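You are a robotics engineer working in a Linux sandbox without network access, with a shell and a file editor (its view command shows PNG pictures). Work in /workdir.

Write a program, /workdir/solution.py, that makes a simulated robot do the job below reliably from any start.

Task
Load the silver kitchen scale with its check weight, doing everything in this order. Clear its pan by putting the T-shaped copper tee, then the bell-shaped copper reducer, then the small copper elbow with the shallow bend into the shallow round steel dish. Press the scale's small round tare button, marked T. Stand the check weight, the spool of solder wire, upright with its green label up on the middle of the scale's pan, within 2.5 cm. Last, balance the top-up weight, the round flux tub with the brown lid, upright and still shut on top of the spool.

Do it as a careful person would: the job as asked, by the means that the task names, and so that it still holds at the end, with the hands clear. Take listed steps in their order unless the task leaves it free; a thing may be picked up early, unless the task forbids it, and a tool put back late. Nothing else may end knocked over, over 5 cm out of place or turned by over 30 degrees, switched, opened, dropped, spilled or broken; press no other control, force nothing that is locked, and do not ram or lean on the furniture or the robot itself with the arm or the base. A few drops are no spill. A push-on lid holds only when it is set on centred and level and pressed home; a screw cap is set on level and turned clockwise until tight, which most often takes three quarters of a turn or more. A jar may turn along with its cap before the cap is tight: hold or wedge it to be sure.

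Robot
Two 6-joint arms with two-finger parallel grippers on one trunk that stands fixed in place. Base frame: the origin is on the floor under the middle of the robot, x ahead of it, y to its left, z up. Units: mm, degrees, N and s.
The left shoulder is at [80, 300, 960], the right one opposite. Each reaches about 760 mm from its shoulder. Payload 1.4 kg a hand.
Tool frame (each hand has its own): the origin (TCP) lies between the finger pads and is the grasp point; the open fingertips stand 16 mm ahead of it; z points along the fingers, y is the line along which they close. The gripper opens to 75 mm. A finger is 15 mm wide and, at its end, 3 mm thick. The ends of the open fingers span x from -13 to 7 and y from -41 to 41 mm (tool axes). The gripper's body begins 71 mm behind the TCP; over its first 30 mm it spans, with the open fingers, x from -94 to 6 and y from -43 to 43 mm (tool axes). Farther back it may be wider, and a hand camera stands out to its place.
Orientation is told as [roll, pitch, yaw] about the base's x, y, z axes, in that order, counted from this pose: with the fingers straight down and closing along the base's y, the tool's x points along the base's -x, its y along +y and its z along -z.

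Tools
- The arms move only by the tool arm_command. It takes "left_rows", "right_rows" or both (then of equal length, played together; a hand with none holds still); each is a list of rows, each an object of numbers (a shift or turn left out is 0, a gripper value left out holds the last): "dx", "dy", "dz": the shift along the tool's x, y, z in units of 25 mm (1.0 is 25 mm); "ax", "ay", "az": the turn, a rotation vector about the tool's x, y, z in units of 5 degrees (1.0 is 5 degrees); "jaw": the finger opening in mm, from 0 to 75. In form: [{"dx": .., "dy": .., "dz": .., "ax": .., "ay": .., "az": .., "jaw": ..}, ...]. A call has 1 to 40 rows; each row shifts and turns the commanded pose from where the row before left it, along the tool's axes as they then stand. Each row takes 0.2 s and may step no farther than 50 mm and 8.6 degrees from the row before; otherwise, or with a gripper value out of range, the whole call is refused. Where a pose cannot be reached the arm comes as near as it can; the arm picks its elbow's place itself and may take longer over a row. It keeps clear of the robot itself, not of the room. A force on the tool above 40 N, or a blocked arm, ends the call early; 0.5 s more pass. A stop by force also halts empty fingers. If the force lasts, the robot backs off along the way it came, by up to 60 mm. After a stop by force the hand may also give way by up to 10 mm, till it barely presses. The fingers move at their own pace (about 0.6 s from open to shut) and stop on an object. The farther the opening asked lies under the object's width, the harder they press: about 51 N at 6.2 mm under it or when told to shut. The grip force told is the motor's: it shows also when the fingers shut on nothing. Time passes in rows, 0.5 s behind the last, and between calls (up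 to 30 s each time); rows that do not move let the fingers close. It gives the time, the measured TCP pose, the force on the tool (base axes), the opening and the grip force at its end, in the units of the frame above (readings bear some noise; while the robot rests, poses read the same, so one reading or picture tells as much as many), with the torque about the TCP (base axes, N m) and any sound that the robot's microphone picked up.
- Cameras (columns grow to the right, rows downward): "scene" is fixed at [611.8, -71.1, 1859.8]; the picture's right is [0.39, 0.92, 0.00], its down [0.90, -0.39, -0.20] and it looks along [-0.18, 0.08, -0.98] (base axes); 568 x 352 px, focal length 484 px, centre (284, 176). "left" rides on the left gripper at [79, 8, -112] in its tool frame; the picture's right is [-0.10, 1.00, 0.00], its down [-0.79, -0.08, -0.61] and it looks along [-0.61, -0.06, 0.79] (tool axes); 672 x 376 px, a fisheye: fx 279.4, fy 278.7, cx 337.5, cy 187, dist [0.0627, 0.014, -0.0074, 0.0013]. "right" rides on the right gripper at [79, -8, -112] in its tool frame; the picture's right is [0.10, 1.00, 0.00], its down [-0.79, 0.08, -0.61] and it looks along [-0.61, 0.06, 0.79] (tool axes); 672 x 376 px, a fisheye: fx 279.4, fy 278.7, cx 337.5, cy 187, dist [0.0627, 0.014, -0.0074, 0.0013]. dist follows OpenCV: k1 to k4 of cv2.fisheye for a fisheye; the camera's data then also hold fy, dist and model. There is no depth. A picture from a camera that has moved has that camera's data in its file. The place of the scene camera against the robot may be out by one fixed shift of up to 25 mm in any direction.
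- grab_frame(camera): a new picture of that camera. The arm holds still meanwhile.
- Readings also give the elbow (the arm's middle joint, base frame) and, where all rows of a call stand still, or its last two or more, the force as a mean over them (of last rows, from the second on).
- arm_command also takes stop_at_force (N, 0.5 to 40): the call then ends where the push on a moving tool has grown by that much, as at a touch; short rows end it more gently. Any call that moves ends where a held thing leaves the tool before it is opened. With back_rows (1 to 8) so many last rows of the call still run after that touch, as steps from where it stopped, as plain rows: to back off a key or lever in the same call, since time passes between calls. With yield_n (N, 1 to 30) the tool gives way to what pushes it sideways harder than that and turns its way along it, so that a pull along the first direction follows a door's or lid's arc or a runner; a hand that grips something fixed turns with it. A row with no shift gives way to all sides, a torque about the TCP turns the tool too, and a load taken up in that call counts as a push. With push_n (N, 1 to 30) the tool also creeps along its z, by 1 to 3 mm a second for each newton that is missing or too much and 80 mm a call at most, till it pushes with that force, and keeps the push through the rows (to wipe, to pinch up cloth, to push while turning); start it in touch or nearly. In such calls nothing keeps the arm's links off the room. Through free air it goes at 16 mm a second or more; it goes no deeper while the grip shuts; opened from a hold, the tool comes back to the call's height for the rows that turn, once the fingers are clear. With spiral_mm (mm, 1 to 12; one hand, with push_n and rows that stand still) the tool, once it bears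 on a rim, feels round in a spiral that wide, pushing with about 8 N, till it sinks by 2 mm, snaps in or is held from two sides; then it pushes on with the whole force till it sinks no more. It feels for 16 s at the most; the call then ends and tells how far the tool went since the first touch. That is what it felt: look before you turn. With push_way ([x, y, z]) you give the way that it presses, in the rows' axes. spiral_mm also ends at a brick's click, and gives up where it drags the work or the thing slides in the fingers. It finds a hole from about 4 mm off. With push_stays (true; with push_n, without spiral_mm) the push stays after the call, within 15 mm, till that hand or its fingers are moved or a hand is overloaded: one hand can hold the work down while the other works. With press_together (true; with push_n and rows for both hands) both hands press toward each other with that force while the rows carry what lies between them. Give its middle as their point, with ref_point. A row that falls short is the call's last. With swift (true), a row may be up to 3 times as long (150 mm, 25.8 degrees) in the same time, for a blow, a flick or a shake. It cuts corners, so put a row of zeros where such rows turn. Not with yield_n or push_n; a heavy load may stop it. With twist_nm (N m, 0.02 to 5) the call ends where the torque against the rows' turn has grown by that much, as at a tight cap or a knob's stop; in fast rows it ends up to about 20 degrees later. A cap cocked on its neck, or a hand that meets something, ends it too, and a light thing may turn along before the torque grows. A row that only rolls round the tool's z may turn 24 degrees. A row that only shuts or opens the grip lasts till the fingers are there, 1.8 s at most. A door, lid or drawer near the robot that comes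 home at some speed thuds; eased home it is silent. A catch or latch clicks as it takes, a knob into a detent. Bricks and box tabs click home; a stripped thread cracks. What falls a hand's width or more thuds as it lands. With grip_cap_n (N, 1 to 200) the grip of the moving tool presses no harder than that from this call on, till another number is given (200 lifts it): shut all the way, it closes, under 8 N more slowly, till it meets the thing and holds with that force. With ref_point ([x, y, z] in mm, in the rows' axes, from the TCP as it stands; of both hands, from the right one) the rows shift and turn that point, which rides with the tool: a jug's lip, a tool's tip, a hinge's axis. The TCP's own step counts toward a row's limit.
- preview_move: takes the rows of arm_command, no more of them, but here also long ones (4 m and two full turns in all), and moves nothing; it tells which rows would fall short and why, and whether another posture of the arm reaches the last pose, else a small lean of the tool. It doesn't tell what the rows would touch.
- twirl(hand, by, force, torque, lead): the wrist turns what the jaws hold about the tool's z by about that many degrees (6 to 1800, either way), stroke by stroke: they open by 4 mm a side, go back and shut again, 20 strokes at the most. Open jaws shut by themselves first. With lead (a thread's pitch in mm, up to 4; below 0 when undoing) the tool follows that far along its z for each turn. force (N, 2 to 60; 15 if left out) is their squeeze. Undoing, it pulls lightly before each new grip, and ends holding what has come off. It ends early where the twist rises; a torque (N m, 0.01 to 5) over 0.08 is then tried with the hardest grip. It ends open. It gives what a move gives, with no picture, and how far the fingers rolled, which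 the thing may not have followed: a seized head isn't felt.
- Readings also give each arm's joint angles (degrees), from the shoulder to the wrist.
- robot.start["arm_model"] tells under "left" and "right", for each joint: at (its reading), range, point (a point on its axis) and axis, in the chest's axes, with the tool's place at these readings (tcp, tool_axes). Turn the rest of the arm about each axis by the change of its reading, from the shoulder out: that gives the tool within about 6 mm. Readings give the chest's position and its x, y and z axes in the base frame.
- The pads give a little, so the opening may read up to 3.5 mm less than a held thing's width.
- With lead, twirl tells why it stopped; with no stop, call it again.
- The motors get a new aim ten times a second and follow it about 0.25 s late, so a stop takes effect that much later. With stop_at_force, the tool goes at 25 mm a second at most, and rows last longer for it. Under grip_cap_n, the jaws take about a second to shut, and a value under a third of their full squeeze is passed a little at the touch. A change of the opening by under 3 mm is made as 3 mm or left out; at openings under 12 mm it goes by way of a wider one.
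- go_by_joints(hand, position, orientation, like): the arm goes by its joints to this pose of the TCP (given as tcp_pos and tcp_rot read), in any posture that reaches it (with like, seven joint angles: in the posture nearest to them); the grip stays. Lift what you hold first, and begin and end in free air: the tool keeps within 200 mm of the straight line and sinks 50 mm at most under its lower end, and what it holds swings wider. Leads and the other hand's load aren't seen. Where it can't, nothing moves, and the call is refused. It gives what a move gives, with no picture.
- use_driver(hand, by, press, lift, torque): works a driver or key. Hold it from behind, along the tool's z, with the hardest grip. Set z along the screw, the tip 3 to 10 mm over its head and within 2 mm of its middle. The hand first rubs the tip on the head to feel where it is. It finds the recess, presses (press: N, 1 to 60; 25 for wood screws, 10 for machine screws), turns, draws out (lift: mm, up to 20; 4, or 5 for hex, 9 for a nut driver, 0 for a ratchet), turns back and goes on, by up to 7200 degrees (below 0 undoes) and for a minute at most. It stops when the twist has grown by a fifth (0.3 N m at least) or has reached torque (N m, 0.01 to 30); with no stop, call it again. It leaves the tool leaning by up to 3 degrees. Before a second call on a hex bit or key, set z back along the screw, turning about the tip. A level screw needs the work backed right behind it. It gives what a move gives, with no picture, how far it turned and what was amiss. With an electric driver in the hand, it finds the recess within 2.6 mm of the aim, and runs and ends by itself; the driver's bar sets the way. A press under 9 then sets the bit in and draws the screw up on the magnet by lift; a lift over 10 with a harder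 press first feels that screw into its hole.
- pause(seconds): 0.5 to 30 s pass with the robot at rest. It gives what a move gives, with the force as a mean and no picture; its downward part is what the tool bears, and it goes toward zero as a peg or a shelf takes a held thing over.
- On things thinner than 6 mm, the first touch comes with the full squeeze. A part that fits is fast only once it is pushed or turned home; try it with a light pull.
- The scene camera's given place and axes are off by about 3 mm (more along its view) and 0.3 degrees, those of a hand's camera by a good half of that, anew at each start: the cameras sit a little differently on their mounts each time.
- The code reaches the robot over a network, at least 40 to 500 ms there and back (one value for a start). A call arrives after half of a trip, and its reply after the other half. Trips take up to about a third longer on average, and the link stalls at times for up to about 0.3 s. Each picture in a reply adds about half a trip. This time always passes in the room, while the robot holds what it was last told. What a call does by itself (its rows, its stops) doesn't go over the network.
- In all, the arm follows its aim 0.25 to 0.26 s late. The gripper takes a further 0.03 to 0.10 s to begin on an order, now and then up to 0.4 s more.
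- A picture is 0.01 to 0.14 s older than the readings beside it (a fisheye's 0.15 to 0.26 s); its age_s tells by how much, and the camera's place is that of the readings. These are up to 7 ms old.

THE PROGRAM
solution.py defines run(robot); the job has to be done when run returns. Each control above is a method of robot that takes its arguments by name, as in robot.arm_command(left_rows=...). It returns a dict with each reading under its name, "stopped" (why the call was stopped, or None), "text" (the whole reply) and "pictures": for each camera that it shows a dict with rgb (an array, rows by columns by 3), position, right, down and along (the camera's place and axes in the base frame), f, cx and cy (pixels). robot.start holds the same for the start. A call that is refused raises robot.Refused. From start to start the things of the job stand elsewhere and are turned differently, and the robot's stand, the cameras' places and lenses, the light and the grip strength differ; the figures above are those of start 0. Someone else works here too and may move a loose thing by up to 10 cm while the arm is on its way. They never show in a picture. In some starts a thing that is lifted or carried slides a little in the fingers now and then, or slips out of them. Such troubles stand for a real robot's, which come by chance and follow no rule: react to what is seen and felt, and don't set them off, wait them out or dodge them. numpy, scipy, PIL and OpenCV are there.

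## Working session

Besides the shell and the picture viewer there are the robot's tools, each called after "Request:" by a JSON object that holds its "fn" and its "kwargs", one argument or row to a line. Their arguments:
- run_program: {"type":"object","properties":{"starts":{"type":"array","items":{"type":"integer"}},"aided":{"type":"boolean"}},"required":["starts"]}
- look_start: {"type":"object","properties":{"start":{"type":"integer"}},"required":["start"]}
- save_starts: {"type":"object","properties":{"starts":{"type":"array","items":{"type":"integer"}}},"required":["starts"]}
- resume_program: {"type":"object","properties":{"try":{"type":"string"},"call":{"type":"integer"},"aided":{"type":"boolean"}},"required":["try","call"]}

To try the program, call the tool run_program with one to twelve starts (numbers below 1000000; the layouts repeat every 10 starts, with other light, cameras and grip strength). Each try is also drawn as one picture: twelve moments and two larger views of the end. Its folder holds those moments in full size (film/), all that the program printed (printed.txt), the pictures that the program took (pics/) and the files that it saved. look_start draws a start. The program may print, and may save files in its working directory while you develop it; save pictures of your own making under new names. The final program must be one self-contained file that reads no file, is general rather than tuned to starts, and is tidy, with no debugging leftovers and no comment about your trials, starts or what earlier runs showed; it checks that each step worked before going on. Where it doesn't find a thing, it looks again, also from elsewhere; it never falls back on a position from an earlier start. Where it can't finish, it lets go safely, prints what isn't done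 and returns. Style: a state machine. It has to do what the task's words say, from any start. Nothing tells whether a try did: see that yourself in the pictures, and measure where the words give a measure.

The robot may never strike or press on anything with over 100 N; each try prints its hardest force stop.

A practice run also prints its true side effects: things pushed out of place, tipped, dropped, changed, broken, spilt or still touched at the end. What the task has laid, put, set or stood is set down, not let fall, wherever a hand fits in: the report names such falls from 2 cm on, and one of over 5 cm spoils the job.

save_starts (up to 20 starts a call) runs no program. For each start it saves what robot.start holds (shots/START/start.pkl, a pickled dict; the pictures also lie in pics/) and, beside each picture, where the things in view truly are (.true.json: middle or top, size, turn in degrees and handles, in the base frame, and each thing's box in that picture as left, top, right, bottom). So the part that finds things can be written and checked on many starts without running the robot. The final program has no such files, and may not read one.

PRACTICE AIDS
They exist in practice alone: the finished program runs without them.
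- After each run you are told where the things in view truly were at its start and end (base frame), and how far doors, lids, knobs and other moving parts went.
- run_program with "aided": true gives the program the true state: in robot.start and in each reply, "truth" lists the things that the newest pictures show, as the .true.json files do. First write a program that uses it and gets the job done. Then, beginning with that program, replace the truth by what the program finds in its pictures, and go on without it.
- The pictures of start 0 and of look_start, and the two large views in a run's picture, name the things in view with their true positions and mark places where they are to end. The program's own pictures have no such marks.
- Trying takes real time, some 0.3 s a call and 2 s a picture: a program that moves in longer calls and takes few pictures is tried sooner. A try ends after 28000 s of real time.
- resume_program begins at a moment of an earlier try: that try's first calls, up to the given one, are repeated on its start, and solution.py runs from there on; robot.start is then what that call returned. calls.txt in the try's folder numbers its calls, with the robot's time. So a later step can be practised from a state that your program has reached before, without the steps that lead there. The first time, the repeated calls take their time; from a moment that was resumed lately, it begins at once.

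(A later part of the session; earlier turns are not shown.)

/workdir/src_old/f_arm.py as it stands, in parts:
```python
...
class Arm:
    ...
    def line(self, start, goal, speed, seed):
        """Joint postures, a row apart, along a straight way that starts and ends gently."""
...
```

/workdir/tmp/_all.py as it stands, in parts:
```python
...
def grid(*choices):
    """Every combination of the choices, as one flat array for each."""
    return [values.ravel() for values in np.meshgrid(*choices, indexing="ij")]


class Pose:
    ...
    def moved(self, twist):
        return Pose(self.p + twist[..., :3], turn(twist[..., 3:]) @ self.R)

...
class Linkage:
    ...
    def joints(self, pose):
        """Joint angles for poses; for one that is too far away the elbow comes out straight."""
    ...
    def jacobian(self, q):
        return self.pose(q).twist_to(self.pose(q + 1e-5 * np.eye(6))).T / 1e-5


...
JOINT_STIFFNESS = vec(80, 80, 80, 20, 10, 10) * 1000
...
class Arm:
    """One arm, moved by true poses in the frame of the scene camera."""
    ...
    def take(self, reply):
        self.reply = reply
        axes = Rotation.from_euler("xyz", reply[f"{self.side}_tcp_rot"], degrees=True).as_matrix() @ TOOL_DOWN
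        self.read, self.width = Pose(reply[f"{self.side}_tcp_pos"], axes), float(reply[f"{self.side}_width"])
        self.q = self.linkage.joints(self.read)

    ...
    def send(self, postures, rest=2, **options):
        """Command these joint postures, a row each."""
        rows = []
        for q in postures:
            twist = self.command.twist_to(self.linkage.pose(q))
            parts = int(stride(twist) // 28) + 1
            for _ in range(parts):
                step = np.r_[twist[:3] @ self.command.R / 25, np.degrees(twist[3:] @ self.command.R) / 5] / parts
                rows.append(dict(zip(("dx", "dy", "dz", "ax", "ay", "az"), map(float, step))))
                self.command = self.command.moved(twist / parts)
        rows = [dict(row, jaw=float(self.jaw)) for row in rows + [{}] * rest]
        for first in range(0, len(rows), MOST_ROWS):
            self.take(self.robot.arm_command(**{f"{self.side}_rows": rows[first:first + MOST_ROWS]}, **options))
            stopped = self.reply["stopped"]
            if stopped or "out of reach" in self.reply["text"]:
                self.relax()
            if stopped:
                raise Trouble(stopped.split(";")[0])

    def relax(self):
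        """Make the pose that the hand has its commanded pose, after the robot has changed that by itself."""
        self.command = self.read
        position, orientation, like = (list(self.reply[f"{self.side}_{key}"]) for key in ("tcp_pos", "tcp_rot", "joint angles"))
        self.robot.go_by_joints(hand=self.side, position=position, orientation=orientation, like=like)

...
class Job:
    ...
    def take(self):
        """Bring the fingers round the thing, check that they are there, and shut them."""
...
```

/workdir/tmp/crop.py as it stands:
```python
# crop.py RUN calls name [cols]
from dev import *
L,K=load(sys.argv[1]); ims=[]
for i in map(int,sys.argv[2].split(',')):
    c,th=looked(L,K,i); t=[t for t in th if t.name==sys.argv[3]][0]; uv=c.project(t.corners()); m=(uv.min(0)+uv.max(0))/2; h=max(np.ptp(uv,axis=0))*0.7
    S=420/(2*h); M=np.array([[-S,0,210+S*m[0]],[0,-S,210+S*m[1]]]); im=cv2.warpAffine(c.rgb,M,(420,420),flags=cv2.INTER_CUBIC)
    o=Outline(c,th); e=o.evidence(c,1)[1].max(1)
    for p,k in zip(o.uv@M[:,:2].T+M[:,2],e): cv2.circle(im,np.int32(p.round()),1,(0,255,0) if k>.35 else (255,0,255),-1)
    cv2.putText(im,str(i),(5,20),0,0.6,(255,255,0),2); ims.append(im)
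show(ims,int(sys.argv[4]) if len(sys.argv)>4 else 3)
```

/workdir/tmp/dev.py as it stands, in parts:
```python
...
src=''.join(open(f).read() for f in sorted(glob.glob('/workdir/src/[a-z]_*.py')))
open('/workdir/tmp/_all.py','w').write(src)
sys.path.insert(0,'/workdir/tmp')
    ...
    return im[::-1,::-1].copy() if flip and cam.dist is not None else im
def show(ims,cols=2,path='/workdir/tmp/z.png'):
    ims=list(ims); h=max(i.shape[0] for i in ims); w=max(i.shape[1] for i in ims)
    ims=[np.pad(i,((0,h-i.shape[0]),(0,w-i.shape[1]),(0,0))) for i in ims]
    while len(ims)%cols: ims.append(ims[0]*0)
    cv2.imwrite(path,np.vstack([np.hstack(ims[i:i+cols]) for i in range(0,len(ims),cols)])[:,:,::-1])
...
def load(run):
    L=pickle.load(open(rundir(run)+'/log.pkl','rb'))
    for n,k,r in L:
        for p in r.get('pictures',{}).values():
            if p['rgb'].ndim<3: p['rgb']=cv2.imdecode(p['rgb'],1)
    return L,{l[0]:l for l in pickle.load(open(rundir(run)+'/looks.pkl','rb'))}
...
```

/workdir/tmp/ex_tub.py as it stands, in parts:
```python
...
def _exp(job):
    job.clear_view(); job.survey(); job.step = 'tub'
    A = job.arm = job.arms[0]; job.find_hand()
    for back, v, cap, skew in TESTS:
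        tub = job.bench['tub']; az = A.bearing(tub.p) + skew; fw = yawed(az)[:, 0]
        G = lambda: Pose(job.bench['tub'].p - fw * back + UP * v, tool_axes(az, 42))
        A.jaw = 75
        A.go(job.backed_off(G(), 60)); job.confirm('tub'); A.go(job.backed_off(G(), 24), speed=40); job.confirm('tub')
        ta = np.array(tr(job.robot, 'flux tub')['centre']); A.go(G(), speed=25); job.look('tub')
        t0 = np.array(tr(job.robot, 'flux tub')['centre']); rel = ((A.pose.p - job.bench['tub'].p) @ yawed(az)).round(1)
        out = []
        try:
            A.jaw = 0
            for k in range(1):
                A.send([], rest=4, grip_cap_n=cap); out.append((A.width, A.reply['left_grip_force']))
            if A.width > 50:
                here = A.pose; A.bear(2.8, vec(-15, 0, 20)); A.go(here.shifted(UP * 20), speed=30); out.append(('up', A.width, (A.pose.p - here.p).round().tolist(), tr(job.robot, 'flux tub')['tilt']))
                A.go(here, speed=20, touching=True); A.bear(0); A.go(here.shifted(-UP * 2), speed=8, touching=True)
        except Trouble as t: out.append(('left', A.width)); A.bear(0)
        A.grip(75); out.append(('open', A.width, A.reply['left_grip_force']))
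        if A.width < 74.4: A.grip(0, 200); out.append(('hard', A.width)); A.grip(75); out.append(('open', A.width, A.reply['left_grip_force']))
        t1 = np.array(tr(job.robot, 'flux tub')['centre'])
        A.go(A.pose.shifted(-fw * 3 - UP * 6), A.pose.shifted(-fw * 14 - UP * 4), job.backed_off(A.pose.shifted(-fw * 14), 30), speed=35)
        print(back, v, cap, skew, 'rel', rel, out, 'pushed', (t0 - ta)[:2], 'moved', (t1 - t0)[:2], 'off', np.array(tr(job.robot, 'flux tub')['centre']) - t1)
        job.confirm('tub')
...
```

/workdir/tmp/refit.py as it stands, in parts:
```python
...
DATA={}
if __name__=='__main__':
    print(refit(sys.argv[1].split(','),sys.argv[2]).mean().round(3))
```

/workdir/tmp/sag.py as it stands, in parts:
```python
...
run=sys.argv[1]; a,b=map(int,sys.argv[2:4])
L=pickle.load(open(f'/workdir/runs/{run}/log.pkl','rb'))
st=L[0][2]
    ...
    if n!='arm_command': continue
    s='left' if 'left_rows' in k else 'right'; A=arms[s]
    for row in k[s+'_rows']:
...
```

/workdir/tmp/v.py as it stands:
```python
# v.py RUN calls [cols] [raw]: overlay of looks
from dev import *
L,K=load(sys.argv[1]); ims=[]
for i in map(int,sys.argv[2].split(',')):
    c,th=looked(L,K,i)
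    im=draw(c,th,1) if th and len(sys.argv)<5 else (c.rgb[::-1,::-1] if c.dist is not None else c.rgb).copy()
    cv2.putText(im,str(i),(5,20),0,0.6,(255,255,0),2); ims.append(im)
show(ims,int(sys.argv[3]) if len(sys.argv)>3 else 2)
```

Request:
{"fn": "run_program", "kwargs": {
  "starts": [4,0],
  "aided": true
}}

```text
start 4: the program ran to its end; ended at 293 s after 261 calls; force stops 0; side effects: none; picture: runs/013_start4/film.png
truly, at the start (base frame, mm): copper tee middle [558.0, 67.0, 919.0], turned 90.0 degrees; steel parts dish middle [562.0, 217.0, 911.0], turned -113.0 degrees; copper reducer coupling middle [500.0, -4.0, 942.0], turned 32.0 degrees; shallow copper elbow middle [495.0, 75.0, 917.0], turned 90.0 degrees; kitchen scale tare button middle [424.0, -35.0, 909.0], slid to -0.0 (shut 0.0, open 2.0); solder wire spool middle [467.0, -161.0, 911.0], turned 90.0 degrees; kitchen scale pan top [528.0, 20.0, 908.0], turned -90.0 degrees; flux tub middle [410.0, 210.0, 908.0], turned 90.0 degrees; flux tub lid middle [410.0, 210.0, 924.0], turned 90.0 degrees; eighth bend of the thin copper strip middle [370.0, 541.0, 890.0], turned to -0.0 degrees (shut 0.0, open 70.0); seventh bend of the thin copper strip middle [407.0, 542.0, 890.0], turned to -0.0 degrees (shut 0.0, open 70.0); sixth bend of the thin copper strip middle [443.0, 542.0, 890.0], turned to -0.0 degrees (shut 0.0, open 70.0); fifth bend of the thin copper strip middle [479.0, 543.0, 890.0], turned to -0.0 degrees (shut 0.0, open 70.0); thin copper strip middle [515.0, 543.0, 890.0], turned 90.0 degrees; kitchen scale middle [510.0, 20.0, 899.0], turned -90.0 degrees; fourth bend of the thin copper strip middle [551.0, 544.0, 890.0], turned to -0.0 degrees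 (shut 0.0, open 70.0)
truly, at the end (base frame, mm): copper tee middle [558.0, 67.0, 919.0], turned 90.0 degrees; steel parts dish middle [596.0, 216.0, 911.0], turned -90.0 degrees; copper reducer coupling middle [500.0, -4.0, 942.0], turned 32.0 degrees; shallow copper elbow middle [495.0, 75.0, 917.0], turned 90.0 degrees; kitchen scale tare button middle [424.0, -35.0, 909.0], slid to -0.0 (shut 0.0, open 2.0); solder wire spool middle [467.0, -161.0, 911.0], turned 90.0 degrees; kitchen scale pan top [528.0, 20.0, 908.0], turned -90.0 degrees; flux tub middle [508.0, 159.0, 913.0], turned 121.0 degrees; flux tub lid middle [505.0, 158.0, 930.0], turned 121.0 degrees; kitchen scale middle [510.0, 20.0, 899.0], turned -90.0 degrees; sixth bend of the thin copper strip middle [443.0, 542.0, 890.0], turned to -0.0 degrees (shut 0.0, open 70.0); fifth bend of the thin copper strip middle [479.0, 543.0, 890.0], turned to -0.0 degrees (shut 0.0, open 70.0); seventh bend of the thin copper strip middle [407.0, 542.0, 890.0], turned to -0.0 degrees (shut 0.0, open 70.0); thin copper strip middle [515.0, 543.0, 890.0], turned 90.0 degrees; eighth bend of the thin copper strip middle [370.0, 541.0, 890.0], turned to -0.0 degrees (shut 0.0, open 70.0); fourth bend of the thin copper strip middle [551.0, 544.0, 890.0], turned to -0.0 degrees (shut 0.0, open 70.0)
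truly, parts that move: kitchen scale tare button slides from 0 (shut) to 2 (open) mm: -0 at the start, -0 to -0 on the way, -0 at the end; eighth bend of the thin copper strip turns from 0 (shut) to 70 (open) degrees: -0 at the start, -0 to -0 on the way, -0 at the end; seventh bend of the thin copper strip turns from 0 (shut) to 70 (open) degrees: -0 at the start, -0 to -0 on the way, -0 at the end; sixth bend of the thin copper strip turns from 0 (shut) to 70 (open) degrees: -0 at the start, -0 to -0 on the way, -0 at the end; fifth bend of the thin copper strip turns from 0 (shut) to 70 (open) degrees: -0 at the start, -0 to -0 on the way, -0 at the end; fourth bend of the thin copper strip turns from 0 (shut) to 70 (open) degrees: -0 at the start, -0 to -0 on the way, -0 at the end; third bend of the thin copper strip turns from 0 (shut) to 70 (open) degrees: -0 at the start, -0 to -0 on the way, -0 at the end
24 25 200 0 rel [-24.7  -0.9  25.1] [(0.0, 41.2), ('open', 75.0, 0.0)] pushed [0. 0.] moved [37. -9.] off [0. 0. 0.]
The tub has been moved.
24 25 200 8 rel [-23.5  -0.1  24.7] [(71.6, 59.4), ('up', 71.6, [3.0, -0.0, 27.0], 1), ('open', 75.0, 0.0)] pushed [ 1. -1.] moved [1. 0.] off [0. 0. 0.]
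24 25 200 16 rel [-24.4   1.2  22.4] [(71.3, 58.9), ('up', 71.3, [2.0, -1.0, 25.0], 1), ('open', 75.0, 0.2)] pushed [0. 0.] moved [0. 0.] off [0. 0. 0.]
26 25 200 -8 rel [-26.6   1.9  24.5] [(70.1, 58.9), ('up', 70.1, [3.0, -0.0, 25.0], 1), ('open', 75.0, 0.0)] pushed [0. 0.] moved [10. -2.] off [0. 0. 0.]
26 25 200 4 rel [-28.   -1.5  24.3] [(64.8, 52.4), ('up', 64.2, [-4.0, 0.0, 19.0], 11), ('open', 75.0, 0.1)] pushed [0. 0.] moved [ 3. -4.] off [0. 0. 0.]
26 25 200 12 rel [-25.1  -0.5  25.3] [(68.2, 59.2), ('up', 68.2, [-2.0, 0.0, 21.0], 11), ('open', 75.0, 0.1)] pushed [0. 0.] moved [ 2. -1.] off [0. 0. 0.]
28 25 200 8 rel [-27.2   1.4  25.5] [(68.5, 58.6), ('up', 67.0, [-2.0, 1.0, 21.0], 5), ('open', 75.0, 0.1)] pushed [0. 0.] moved [2. 0.] off [0. 0. 0.]
28 25 200 0 rel [-30.    0.6  24.5] [(0.0, 45.1), ('open', 74.7, 0.0)] pushed [0. 0.] moved [17. -9.] off [0. 0. 0.]
The tub has been moved.
24 20 200 -4 rel [-24.6  -0.3  19.3] [(69.8, 59.1), ('up', 69.8, [-2.0, -1.0, 22.0], 11), ('open', 75.0, 0.1)] pushed [ 1. -1.] moved [-2. -3.] off [0. 0. 0.]
24 30 200 4 rel [-25.3  -0.4  28. ] [(69.4, 59.0), ('up', 69.4, [-1.0, -0.0, 23.0], 11), ('open', 75.0, 0.0)] pushed [ 1. -1.] moved [ 0. -3.] off [0. 0. 0.]
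31 25 200 8 rel [-30.2  -0.8  24.7] [(0.0, 42.6), ('open', 75.0, 0.1)] pushed [0. 0.] moved [ 20. -10.] off [0. 0. 0.]
The tub has been moved.
15 28 200 4 rel [-15.6   0.2  28.2] [(72.8, 58.7), ('up', 72.8, [-3.0, -1.0, 19.0], 11), ('open', 75.0, 0.1)] pushed [ 1. -1.] moved [ 1. -3.] off [0. 0. 0.]
15 28 200 -4 rel [-16.7  -0.   29.3] [(72.8, 58.1), ('up', 72.8, [-3.0, 1.0, 17.0], 11), ('open', 75.0, 0.1)] pushed [ 2. -1.] moved [ 1. -2.] off [0. 0. 0.]

start 0: the program crashed; ended at 288 s after 256 calls; force stops 0; side effects: dish was pushed out of place; flux tub/cap is still touched; picture: runs/013_start0/film.png
truly, at the start (base frame, mm): copper tee middle [608.0, 67.0, 919.0], turned 90.0 degrees; steel parts dish middle [646.0, 214.0, 911.0], turned 170.0 degrees; copper reducer coupling middle [619.0, -33.0, 942.0], turned -18.0 degrees; shallow copper elbow middle [545.0, 75.0, 917.0], turned 90.0 degrees; kitchen scale tare button middle [474.0, -35.0, 909.0], slid to -0.0 (shut 0.0, open 2.0); solder wire spool middle [556.0, -214.0, 911.0], turned 90.0 degrees; kitchen scale pan top [578.0, 20.0, 908.0], turned -90.0 degrees; flux tub middle [460.0, 210.0, 908.0], turned 90.0 degrees; flux tub lid middle [460.0, 210.0, 924.0], turned 90.0 degrees; eighth bend of the thin copper strip middle [420.0, 541.0, 890.0], turned to -0.0 degrees (shut 0.0, open 70.0); seventh bend of the thin copper strip middle [457.0, 542.0, 890.0], turned to -0.0 degrees (shut 0.0, open 70.0); sixth bend of the thin copper strip middle [493.0, 542.0, 890.0], turned to -0.0 degrees (shut 0.0, open 70.0); fifth bend of the thin copper strip middle [529.0, 543.0, 890.0], turned to -0.0 degrees (shut 0.0, open 70.0); thin copper strip middle [565.0, 543.0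, 890.0], turned 90.0 degrees; kitchen scale middle [560.0, 20.0, 899.0], turned -90.0 degrees; fourth bend of the thin copper strip middle [601.0, 544.0, 890.0], turned to -0.0 degrees (shut 0.0, open 70.0)
truly, at the end (base frame, mm): copper tee middle [608.0, 67.0, 919.0], turned 90.0 degrees; steel parts dish middle [711.0, 215.0, 911.0], turned -157.0 degrees; copper reducer coupling middle [619.0, -33.0, 942.0], turned -18.0 degrees; shallow copper elbow middle [545.0, 75.0, 917.0], turned 90.0 degrees; kitchen scale tare button middle [474.0, -35.0, 909.0], slid to -0.0 (shut 0.0, open 2.0); solder wire spool middle [556.0, -214.0, 911.0], turned 90.0 degrees; kitchen scale pan top [578.0, 20.0, 908.0], turned -90.0 degrees; flux tub middle [590.0, 160.0, 920.0], turned 30.0 degrees; flux tub lid middle [593.0, 156.0, 936.0], turned 30.0 degrees; kitchen scale middle [560.0, 20.0, 899.0], turned -90.0 degrees; steel bench block middle [915.0, 190.0, 902.0], turned 96.0 degrees; scouring pad middle [900.0, 0.0, 894.0], turned 90.0 degrees; tape measure middle [710.0, -180.0, 923.0], turned 120.0 degrees; thin copper strip middle [565.0, 543.0, 890.0], turned 90.0 degrees; fourth bend of the thin copper strip middle [601.0, 544.0, 890.0], turned to -0.0 degrees (shut 0.0, open 70.0); fifth bend of the thin copper strip middle [529.0, 543.0, 890.0], turned to -0.0 degrees (shut 0.0, open 70.0)
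truly, parts that move: kitchen scale tare button slides from 0 (shut) to 2 (open) mm: -0 at the start, -0 to -0 on the way, -0 at the end; eighth bend of the thin copper strip turns from 0 (shut) to 70 (open) degrees: -0 at the start, -0 to -0 on the way, -0 at the end; seventh bend of the thin copper strip turns from 0 (shut) to 70 (open) degrees: -0 at the start, -0 to -0 on the way, -0 at the end; sixth bend of the thin copper strip turns from 0 (shut) to 70 (open) degrees: -0 at the start, -0 to -0 on the way, -0 at the end; fifth bend of the thin copper strip turns from 0 (shut) to 70 (open) degrees: -0 at the start, -0 to -0 on the way, -0 at the end; fourth bend of the thin copper strip turns from 0 (shut) to 70 (open) degrees: -0 at the start, -0 to -0 on the way, -0 at the end; third bend of the thin copper strip turns from 0 (shut) to 70 (open) degrees: -0 at the start, -0 to -0 on the way, -0 at the end
24.9] [(71.8, 50.8), ('up', 71.8, [2.0, -0.0, 26.0], 1), ('open', 75.0, 0.1)] pushed [ 1. -1.] moved [ 0. -1.] off [0. 0. 0.]
24 25 200 16 rel [-25.    0.5  22.6] [(72.0, 51.0), ('left', 0.0), ('open', 74.7, 0.1)] pushed [0. 0.] moved [27.  4.] off [0. 0. 0.]
The tub has been moved.
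26 25 200 -8 rel [-26.6   0.9  25.3] [(0.0, 35.6), ('open', 74.7, 0.1)] pushed [0. 0.] moved [ 25. -10.] off [0. 0. 0.]
The tub has been moved.
26 25 200 4 rel [-27.3  -0.7  24.7] [(69.1, 50.4), ('up', 62.1, [-7.0, -0.0, 15.0], 12), ('left', 0.0), ('open', 75.0, 0.1)] pushed [ 0. -1.] moved [ 23. -12.] off [0. 0. 0.]
The tub has been moved.
26 25 200 12 rel [-25.6   0.7  27.5] [(72.0, 47.6), ('up', 62.7, [-6.0, -0.0, 18.0], 18), ('open', 75.0, 0.2)] pushed [ 1. -1.] moved [14. -5.] off [0. 0. 0.]
The tub has been moved.
28 25 200 8 rel [-27.   -0.3  25.7] [(0.0, 39.2), ('open', 74.9, 0.0)] pushed [ 0. -1.] moved [27. -6.] off [0. 0. 0.]
The tub has been moved.
28 25 200 0 rel [-28.4   0.2  26.1] [(71.5, 51.3), ('up', 71.5, [1.0, -1.0, 22.0], 0), ('open', 75.0, 0.0)] pushed [0. 0.] moved [8. 0.] off [0. 0. 0.]
24 20 200 -4 rel [-23.7   1.   21.4] [(71.0, 51.0), ('up', 71.0, [-1.0, -1.0, 20.0], 11), ('open', 75.0, 0.0)] pushed [0. 0.] moved [ 0. -2.] off [0. 0. 0.]
24 30 200 4 rel [-23.8  -0.2  31.5] [(69.9, 50.8), ('up', 69.6, [-2.0, -1.0, 17.0], 11), ('open', 75.0, 0.1)] pushed [ 1. -1.] moved [ 4. -3.] off [0. 0. 0.]
31 25 200 8 rel [-30.6  -0.2  25.5] [(63.0, 50.2), ('up', 63.0, [-2.0, -1.0, 18.0], 11), ('open', 74.9, 0.1)] pushed [0. 0.] moved [ 3. -4.] off [0. 0. 0.]
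15 28 200 4 rel [-15.5  -1.3  36.2] [(73.4, 50.5), ('up', 73.4, [-2.0, -1.0, 19.0], 12), ('open', 75.0, 0.1)] pushed [ 3. -2.] moved [ 2. -2.] off [-2.  1.  0.]
15 28 200 -4 rel [-16.   -0.3  36. ] [(73.4, 50.7), ('up', 73.4, [-2.0, -0.0, 17.0], 12), ('open', 75.0, 0.3)] pushed [ 3. -1.] moved [ 3. -4.] off [-41.  13.   8.]
The tub has been moved.
The tub has been moved.
Traceback (most recent call last):
  File "solution.py", line 1499, in run
    try: job.run()
         ~~~~~~~^^
  File "solution.py", line 1459, in _exp
    job.confirm('tub')
    ~~~~~~~~~~~^^^^^^^
  File "solution.py", line 1192, in confirm
    raise Trouble(f"lost sight of the {name}")
<run_path>.Trouble: lost sight of the tub
```

```bash
cd /workdir; awk '/approach reducer/{f=1} /lift reducer/{f=0} f' runs/010_start0/dbg.txt | grep -v seek | cut -c1-170; grep -B12 -A12 "held thing left" runs/010_start0/dbg.txt | cut -c1-170
```

```text
approach reducer None call 24 t 61.9
    go 25 to [574.6   2.8 986.7] miss [-0.6 -1.2  0.2] 0.3 ln52 w62.9 F [-5.5  3.9 -2.8]
    look 26 s110 err [ 6.  12.4 -5.3] [ 2.4 -0.2 -0.2] sca17/11 dis81/15 spo51/68 red67/62
    go 27 to [601.7 -13.  951.2] miss [-0.2  1.1 -0.1] 0.4 ln52 w62.9 F [-6.7  3.7 -1. ]
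    look 28 s95 err [ 5.4 10.8 -5.8] [ 2.4 -0.1 -0.2] sca41/11 dis61/8 spo45/69 red63/56 elb58/21
take reducer left call 28 t 76.5
    go 29 to [617.4 -22.5 930.5] miss [ 0.5 -2.4  2.3] 0.7 ln53 w62.9 F [-3.4  1.8  0.6]
    look 30 s83 err [ 5.2  9.8 -6.2] [ 2.3 -0.1 -0.2] sca36/8 spo45/66 red67/55
    go 31 to [607.  -16.3 944.3] miss [-3.8  1.3 -9.9] 1.4 ln51 w62.9 F [ 6.1 -4.4 -0.1]
    go 32 to [617.9 -22.6 930.5] miss [ 1.7 -1.1  6.3] 0.8 ln53 w62.9 F [-7.4  4.9 -1.5]
    look 33 s85 err [ 5.   9.7 -5.8] [ 2.3 -0.  -0.3] sca43/7 spo45/70 red67/55
    go 34 to [606.7 -16.1 944.3] miss [ 1.1 -0.7 -5.2] 0.4 ln52 w62.9 F [ 6.1 -3.3  1.2]
    go 35 to [617.6 -22.4 930.5] miss [-1.2  0.   4.4] 0.4 ln52 w62.9 F [-8.   3.4 -1.4]
    look 36 s84 err [ 5.2  9.7 -6.1] [ 2.4  0.1 -0.3] sca44/9 spo44/67 red65/57 elb59/11
    go 37 to [607.  -16.  944.3] miss [-1.7  0.4 -6.1] 0.8 ln51 w62.9 F [ 4.7 -4.6  0.7]
    go 38 to [617.9 -22.4 930.5] miss [ 0.1 -1.3  5.4] 0.4 ln52 w62.9 F [-7.1  4.2 -2.1]
    look 39 s86 err [ 5.3  9.8 -5.9] [ 2.4  0.1 -0.3] sca46/7 spo46/69 red65/57
    go 40 to [606.8 -16.3 944.3] miss [-1.1  0.4 -5.5] 0.6 ln51 w62.9 F [ 5.7 -3.5  0.8]
    go 41 to [617.7 -22.6 930.5] miss [0.5 0.7 6.1] 0.2 ln52 w62.9 F [-1.3  0.9  1.1]
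    look 42 s90 err [ 5.1  9.7 -5.9] [ 2.4  0.1 -0.3] sca48/8 spo48/69 red65/56 elb55/7
    go 43 to [606.9 -16.1 944.3] miss [-0.5 -0.5 -6.5] 0.6 ln51 w62.9 F [ 7.  -4.9 -0.5]
recover reducer left call 43 t 98.5
    grip 44 (63,) 62.9 0.0
    go 45 to [579.3  -0.9 972.6] miss [ 0.1 -0.6 -0.6] 0.1 ln52 w62.9 F [ 5.4 -2.4  0.6]
clear_view reducer left call 45 t 102.3
    go 46 to [ 276.4  425.  1050.2] miss [ 0.1 -0.5  0.8] 0.2 ln15 w62.9 F [-1.9 -1.6 -2.9]
survey reducer None call 46 t 109.3
approach reducer None call 47 t 109.3
    go 48 to [574.6   2.5 986.7] miss [0.5 3.4 3.5] 0.8 ln53 w62.9 F [-5.3  3.2 -1.8]
    look 49 s111 err [ 6.1 11.4 -5.4] [ 2.5 -0.1 -0. ] sca8/10 dis77/17 spo51/69 red67/62
    go 50 to [602.  -13.7 951.2] miss [1.5 0.2 2.8] 0.5 ln52 w62.9 F [-5.4  4.9 -0.6]
    look 51 s88 err [ 5.9 11.4 -5.7] [ 2.5 -0.   0. ] sca36/8 dis62/7 spo43/69 red62/57 elb59/15
take reducer left call 51 t 124.1
    go 52 to [617.2 -23.2 930.5] miss [-1.9 -0.8  0.5] 0.5 ln52 w62.9 F [-8.2  5.1 -1.1]
    look 53 s86 err [ 6.1 10.9 -5.9] [ 2.5  0.2 -0.1] sca31/11 spo47/64 red66/55 elb58/14
    grip 54 (0, 30) 45.0 29.9
    look 199 s135 err [0.6 8.6 3.6] [-1.4 -0.9 -1.1] sca67/45 dis37/21 tee12/8 red58/39 elb24/12 spo60/71
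    go 200 to [ 566.2 -208.5  940.1] miss [-0.5  1.1  1.5] 0.4 ln43 w75.0 F [-5.2  0.1 -0.8]
    look 201 s109 err [0.1 9.5 3.5] [-1.5 -0.8 -0.9] sca68/34 dis27/15 tee26/6 red69/36 spo49/70
take spool right call 201 t 452.3
    go 202 to [ 582.9 -209.3  916.6] miss [-0.1  1.6  0.5] 0.2 ln43 w75.0 F [-5.7  0.2 -0.5]
    look 203 s80 err [-0.2  9.8  3.4] [-1.6 -0.7 -0.9] sca62/21 dis33/15 tee7/6 red66/15 spo51/68
    grip 204 (0, 200) 55.8 50.8
lift spool right call 204 t 458.3
    go 205 to [ 584.1 -207.8  951.9] miss [-6.8 -0.3 -9.9] 2.4 ln41 w55.8 F [ 3.3  0.8 -6.3]
    go 206 to [ 584.1 -207.8  951.9] miss [-0.9  0.8 -2. ] 0.5 ln42 w55.8 F [ 3.6  1.3 -5.3]
    look 207 s66 err [0.  9.6 2.4] [-1.9 -0.7 -0.9] sca59/25 dis23/15 tee36/8 red68/18 spo45/49d2
carry spool right call 207 t 462.1
    ! 208 ['stopped in row 7 (right hand): the held thing left the tool; the commanded pose is now the measured one']
recover spool right call 209 t 466.0
    grip 210 (75.0,) 74.7 0.0
    go 211 to [ 564.7 -129.3 1019.5] miss [ 1.1 -0.1 -4.8] 0.5 ln49 w74.7 F [5.  1.1 1.4]
clear_view spool right call 211 t 470.4
    go 212 to [ 276.4 -425.  1050.2] miss [ 1.2 -0.4  0.8] 0.3 ln15 w74.7 F [-1.6  2.9 -2.8]
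survey spool None call 212 t 476.7
    seek scale 0.52 [562.8  29.  891.1] 0 1
    seek dish 0.74 [650.3 222.5 891.1] 0 1
    seek spool 0.59 [ 589.7 -176.2  891.1] -9 1
    seek tub 0.80 [462.3 218.8 891.1] 0 1
    seek reducer 0.57 [634.1 201.9 904.1] 0 1
    seek tee 0.51 [667.6 237.4 916.1] -7 1
```

```bash
cd /workdir; cat > tmp/fric.py <<'E'
import sys; sys.path.insert(0,'/workdir/tmp')
from dev import *
np.set_printoptions(precision=2, suppress=True, linewidth=220)
def data(run):
    L=pickle.load(open(f'/workdir/runs/{run}/log.pkl','rb')); st=L[0][2]
    class R: start=st
    arms={s:Arm(R,s) for s in('left','right')}; out=[]
    for i,(n,k,r) in enumerate(L):
        if n=='go_by_joints':
            A=arms[k['hand']]; A.command=A.read
        if n!='arm_command': continue
        s='left' if 'left_rows' in k else 'right'; A=arms[s]; qs=[A.linkage.joints(A.command)]
        for row in k[s+'_rows']:
            d=np.array([row.get(x,0) for x in('dx','dy','dz')])*25; w=np.radians(np.array([row.get(x,0) for x in('ax','ay','az')])*5)
            A.command=A.command.moved(np.r_[A.command.R@d,A.command.R@w]); qs.append(A.linkage.joints(A.command))
        q0=A.q; A.take(r); qs=np.degrees(qs)
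        if r['stopped']: A.command=A.read; continue
        if 'out of reach' in r['text'] and run<'009': break
        if len(k[s+'_rows'])==40 or np.abs(qs[-1]-qs[0]).max()<0.01: continue
        # monotone final stretch of each joint's command
        run_=[]
        for j in range(6):
            x=qs[:,j]; dd=np.diff(x); dd=dd[np.abs(dd)>1e-3]
            if not len(dd): run_.append(0); continue
            sg=np.sign(dd[-1]); t=0
            for v in dd[::-1]:
                if v*sg<0: break
                t+=v
            run_.append(t)
        out.append(dict(i=i,side=s,q=A.q,e=qs[-1]-np.degrees(A.q),run=np.array(run_),moved=np.degrees(A.q-q0),held=r[s+'_grip_force']>5,w=A.width,z=A.read.p[2],lk=A.linkage))
    return out
if __name__=='__main__':
  import matplotlib; matplotlib.use('Agg'); import matplotlib.pyplot as plt
  runs=sys.argv[1:]
  fig,ax=plt.subplots(len(runs),6,figsize=(20,3.0*len(runs)),squeeze=False)
  for a,run in zip(ax,runs):
    for d in data(run):
        if d['held']: continue
        q=d['q']; s2,s3,s4=np.sin(np.cumsum(q[1:4]))
        x=[s2*.6+s3*.3+s4*.1,s2*.6+s3*.3+s4*.1,s3*.8+s4*.2,s4,s4,s4]
        for j in range(6):
            if abs(d['run'][j])>2.5 and d['moved'][j]*d['run'][j]>0: a[j].plot(x[j],d['e'][j],'o' if d['side']=='left' else 'x',c='r' if d['run'][j]>0 else 'b',ms=4)
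    for j in range(6): a[j].set_ylim(-2,2); a[j].grid(); a[j].set_title(f'{run} J{j+1}')
  plt.tight_layout(); plt.savefig('/workdir/tmp/z.png',dpi=70)
E
python3 -c "import matplotlib" && python3 tmp/fric.py 010_start0 010_start3 008_start5 013_start4
```

```text
Traceback (most recent call last):
  File "<string>", line 1, in <module>
    import matplotlib
ModuleNotFoundError: No module named 'matplotlib'
```

```bash
cd /workdir; python3 - <<'E'
s=open('tmp/fric.py').read()
s=s[:s.index("if __name__")]+'''if __name__=='__main__':
  runs=sys.argv[1:]; W,H=240,200
  im=np.full((H*len(runs),W*6,3),255,np.uint8)
  for a,run in enumerate(runs):
    for j in range(6):
        cv2.rectangle(im,(j*W,a*H),(j*W+W,a*H+H),(0,0,0),1)
        for v in(-1,0,1): cv2.line(im,(j*W,a*H+100-v*50),(j*W+W,a*H+100-v*50),(200,200,200) if v else (120,120,120),1)
        cv2.putText(im,f'{run[-6:]} J{j+1}',(j*W+4,a*H+14),0,.45,(0,0,0))
    for d in data(run):
        if d['held']: continue
        q=d['q']; s2,s3,s4=np.sin(np.cumsum(q[1:4]))
        x=[s2*.5+s3*.4+s4*.1,s2*.5+s3*.4+s4*.1,s3*.8+s4*.2,s4,s4,s4]
        for j in range(6):
            if abs(d['run'][j])>2.5 and d['moved'][j]*d['run'][j]>0:
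                cv2.circle(im,(int(j*W+20+200*np.clip(x[j],-.09,1.09)),int(a*H+100-50*np.clip(d['e'][j],-1.95,1.95))),3,(0,0,255) if d['run'][j]>0 else (255,0,0),-1 if d['side']=='left' else 1)
  cv2.imwrite('/workdir/tmp/z.png',im)
'''
open('tmp/fric.py','w').write(s)
E
python3 tmp/fric.py 010_start0 010_start3 008_start5 013_start4
```

```text
(no output)
```

View /workdir/tmp/z.png

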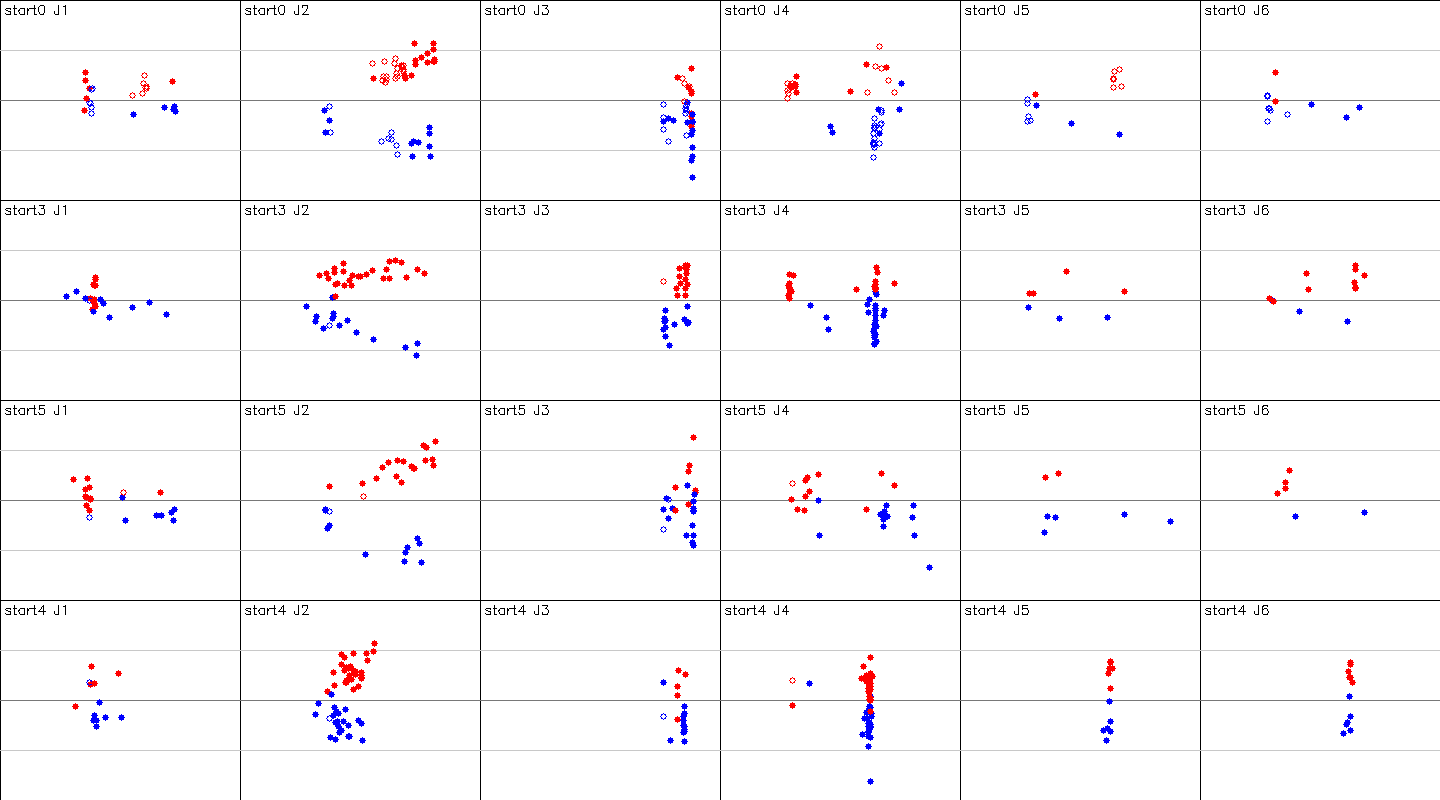

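```bash
cd /workdir; cat > tmp/fric2.py <<'E'
import sys; sys.path.insert(0,'/workdir/tmp')
from fric import *
runs='007_start0 008_start0 008_start5 008_start6 010_start0 010_start3 011_start0 011_start3 012_start3 013_start4'.split()
D=[dict(d,r=r) for r in runs for d in data(r) if not d['held']]
for j in range(6):
    for lo,hi in ((0.8,2.5),(2.5,8),(8,200)):
        S=[d for d in D if lo<abs(d['run'][j])<hi and d['moved'][j]*d['run'][j]>0 and abs(d['e'][j])<2.2 and abs(d['moved'][j])>.15]
        if len(S)<8: continue
        s=np.sign([d['run'][j] for d in S]); e=np.array([d['e'][j] for d in S])
        x=np.array([(lambda J:-J[2,1])(d['lk'].jacobian(d['q'])) for d in S])/1000-0.45
        X=np.c_[s,s*x,s*0+1,x]; c=np.linalg.lstsq(X,e,rcond=None)[0]
        print('J',j+1,(lo,hi),len(S),'f,f/m,b,b/m',c,'sd',np.std(e-X@c).round(2))
for r in runs:
  for side in('left','right'):
    o=[]
    for j in (1,2,3):
        S=[d for d in D if d['r']==r and d['side']==side and 1.5<abs(d['run'][j]) and d['moved'][j]*d['run'][j]>0 and abs(d['e'][j])<2.2]
        if len(S)<10: continue
        s=np.sign([d['run'][j] for d in S]); e=np.array([d['e'][j] for d in S]); x=np.array([-d['lk'].jacobian(d['q'])[2,1] for d in S])/450
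        X=np.c_[s*(x if j==1 else 1),s*0+1]; c=np.linalg.lstsq(X,e,rcond=None)[0]; o.append(f'J{j+1} {c} sd{np.std(e-X@c):.2f}')
    if o: print(r,side,o)
E
python3 tmp/fric2.py
```

```text
J 1 (0.8, 2.5) 85 f,f/m,b,b/m [ 0.18 -0.17  0.05 -0.4 ] sd 0.13
J 1 (2.5, 8) 29 f,f/m,b,b/m [0.22 0.11 0.01 0.38] sd 0.18
J 1 (8, 200) 129 f,f/m,b,b/m [0.21 0.4  0.02 0.04] sd 0.2
J 2 (0.8, 2.5) 17 f,f/m,b,b/m [ 0.84  3.29 -0.09 -0.39] sd 0.23
J 2 (2.5, 8) 162 f,f/m,b,b/m [ 0.67  1.99 -0.07 -0.62] sd 0.25
J 2 (8, 200) 214 f,f/m,b,b/m [ 0.67  1.47 -0.09 -0.38] sd 0.23
J 3 (0.8, 2.5) 98 f,f/m,b,b/m [ 0.33 -0.43 -0.16 -1.04] sd 0.27
J 3 (2.5, 8) 133 f,f/m,b,b/m [ 0.42 -0.05 -0.08  0.11] sd 0.4
J 3 (8, 200) 91 f,f/m,b,b/m [ 0.43 -0.11 -0.01  0.16] sd 0.42
J 4 (0.8, 2.5) 35 f,f/m,b,b/m [ 0.48 -1.05 -0.03  0.41] sd 0.3
J 4 (2.5, 8) 140 f,f/m,b,b/m [ 0.42  0.23 -0.04  0.19] sd 0.32
J 4 (8, 200) 214 f,f/m,b,b/m [0.42 0.24 0.04 0.48] sd 0.25
J 5 (0.8, 2.5) 117 f,f/m,b,b/m [ 0.29 -0.1   0.01 -0.18] sd 0.2
J 5 (2.5, 8) 35 f,f/m,b,b/m [ 0.38  0.21  0.01 -0.01] sd 0.22
J 5 (8, 200) 37 f,f/m,b,b/m [ 0.4   0.33 -0.06 -0.11] sd 0.21
J 6 (0.8, 2.5) 88 f,f/m,b,b/m [ 0.28 -0.19  0.06 -0.12] sd 0.19
J 6 (2.5, 8) 24 f,f/m,b,b/m [ 0.24 -0.9   0.09 -0.41] sd 0.13
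J 6 (8, 200) 53 f,f/m,b,b/m [0.3  0.34 0.05 0.53] sd 0.23
007_start0 left ['J2 [0.79 0.13] sd0.22', 'J3 [ 0.36 -0.6 ] sd0.45', 'J4 [0.3  0.21] sd0.27']
007_start0 right ['J2 [ 0.64 -0.23] sd0.16', 'J4 [ 0.44 -0.16] sd0.15']
008_start0 left ['J2 [0.76 0.15] sd0.21', 'J3 [ 0.45 -0.4 ] sd0.34', 'J4 [0.19 0.15] sd0.25']
008_start5 left ['J2 [ 0.7  -0.12] sd0.20', 'J3 [0.33 0.02] sd0.38', 'J4 [ 0.31 -0.11] sd0.31']
008_start6 left ['J2 [ 0.68 -0.28] sd0.39', 'J3 [0.39 0.29] sd0.59', 'J4 [ 0.42 -0.02] sd0.32']
008_start6 right ['J2 [ 0.85 -0.13] sd0.18', 'J3 [ 0.27 -0.02] sd0.30', 'J4 [ 0.26 -0.15] sd0.20']
010_start0 left ['J2 [ 0.63 -0.05] sd0.18', 'J3 [ 0.38 -0.24] sd0.39', 'J4 [0.38 0.02] sd0.26']
010_start0 right ['J2 [ 0.65 -0.11] sd0.15', 'J3 [ 0.39 -0.06] sd0.25', 'J4 [ 0.51 -0.15] sd0.26']
010_start3 left ['J2 [ 0.62 -0.03] sd0.16', 'J3 [ 0.44 -0.02] sd0.19', 'J4 [ 0.35 -0.06] sd0.24']
011_start0 left ['J2 [ 0.63 -0.07] sd0.14', 'J3 [ 0.43 -0.01] sd0.12', 'J4 [ 0.39 -0.04] sd0.23']
011_start3 left ['J2 [ 0.61 -0.03] sd0.16', 'J3 [ 0.65 -0.15] sd0.19', 'J4 [0.46 0.02] sd0.25']
012_start3 left ['J2 [ 0.68 -0.17] sd0.18', 'J3 [ 0.6  -0.16] sd0.20', 'J4 [0.45 0.15] sd0.28']
013_start4 left ['J2 [0.66 0.05] sd0.23', 'J3 [ 0.32 -0.13] sd0.29', 'J4 [ 0.36 -0.09] sd0.31']
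```

```bash
cd /workdir; cat > tmp/fric3.py <<'E'
import sys; sys.path.insert(0,'/workdir/tmp')
from fric import *
runs='010_start0 010_start3 011_start0 011_start3 012_start3 013_start4'.split()
for name,lo,hi in (('spool',54,57.5),('tub',69,74),('red',44,46),('tee',37,40)):
  S=[d for r in runs for d in data(r) if d['held'] and lo<d['w']<hi and d['z']>(930 if name!='red' else 945)]
  o=[]
  for j in (1,2,3):
    T=[d for d in S if abs(d['run'][j])>1.5 and d['moved'][j]*d['run'][j]>0 and abs(d['moved'][j])>.5]
    if len(T)<3: continue
    s=np.sign([d['run'][j] for d in T]); e=np.array([d['e'][j] for d in T]); Jz=np.array([d['lk'].jacobian(d['q'])[2] for d in T])
    f=np.array([0,0,.42,.42])[j]+(j==1)*-Jz[:,1]*.0015
    w=np.radians(e-s*f)*JOINT_STIFFNESS[j]/Jz[:,j]
    o.append(f'J{j+1} +{np.median(w[s>0]) if (s>0).any() else np.nan:.1f}({(s>0).sum()}) -{np.median(w[s<0]) if (s<0).any() else np.nan:.1f}({(s<0).sum()})')
  print(name,o)
E
python3 tmp/fric3.py; python3 tmp/crop.py 2>&1 | tail -1; python3 tmp/v.py 010_start3 83,85,89 2
```

```text
spool ['J2 +4.2(5) -5.4(10)', 'J3 +3.0(7) -4.3(12)', 'J4 +9.9(11) -9.9(13)']
tub ['J2 +nan(0) -2.1(20)', 'J3 +nan(0) -1.6(20)', 'J4 +3.6(20) -nan(0)']
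red ['J3 +nan(0) -4.2(3)', 'J4 +1.1(4) -nan(0)']
tee ['J3 +nan(0) -0.3(3)', 'J4 +1.7(3) -nan(0)']
IndexError: list index out of range
```

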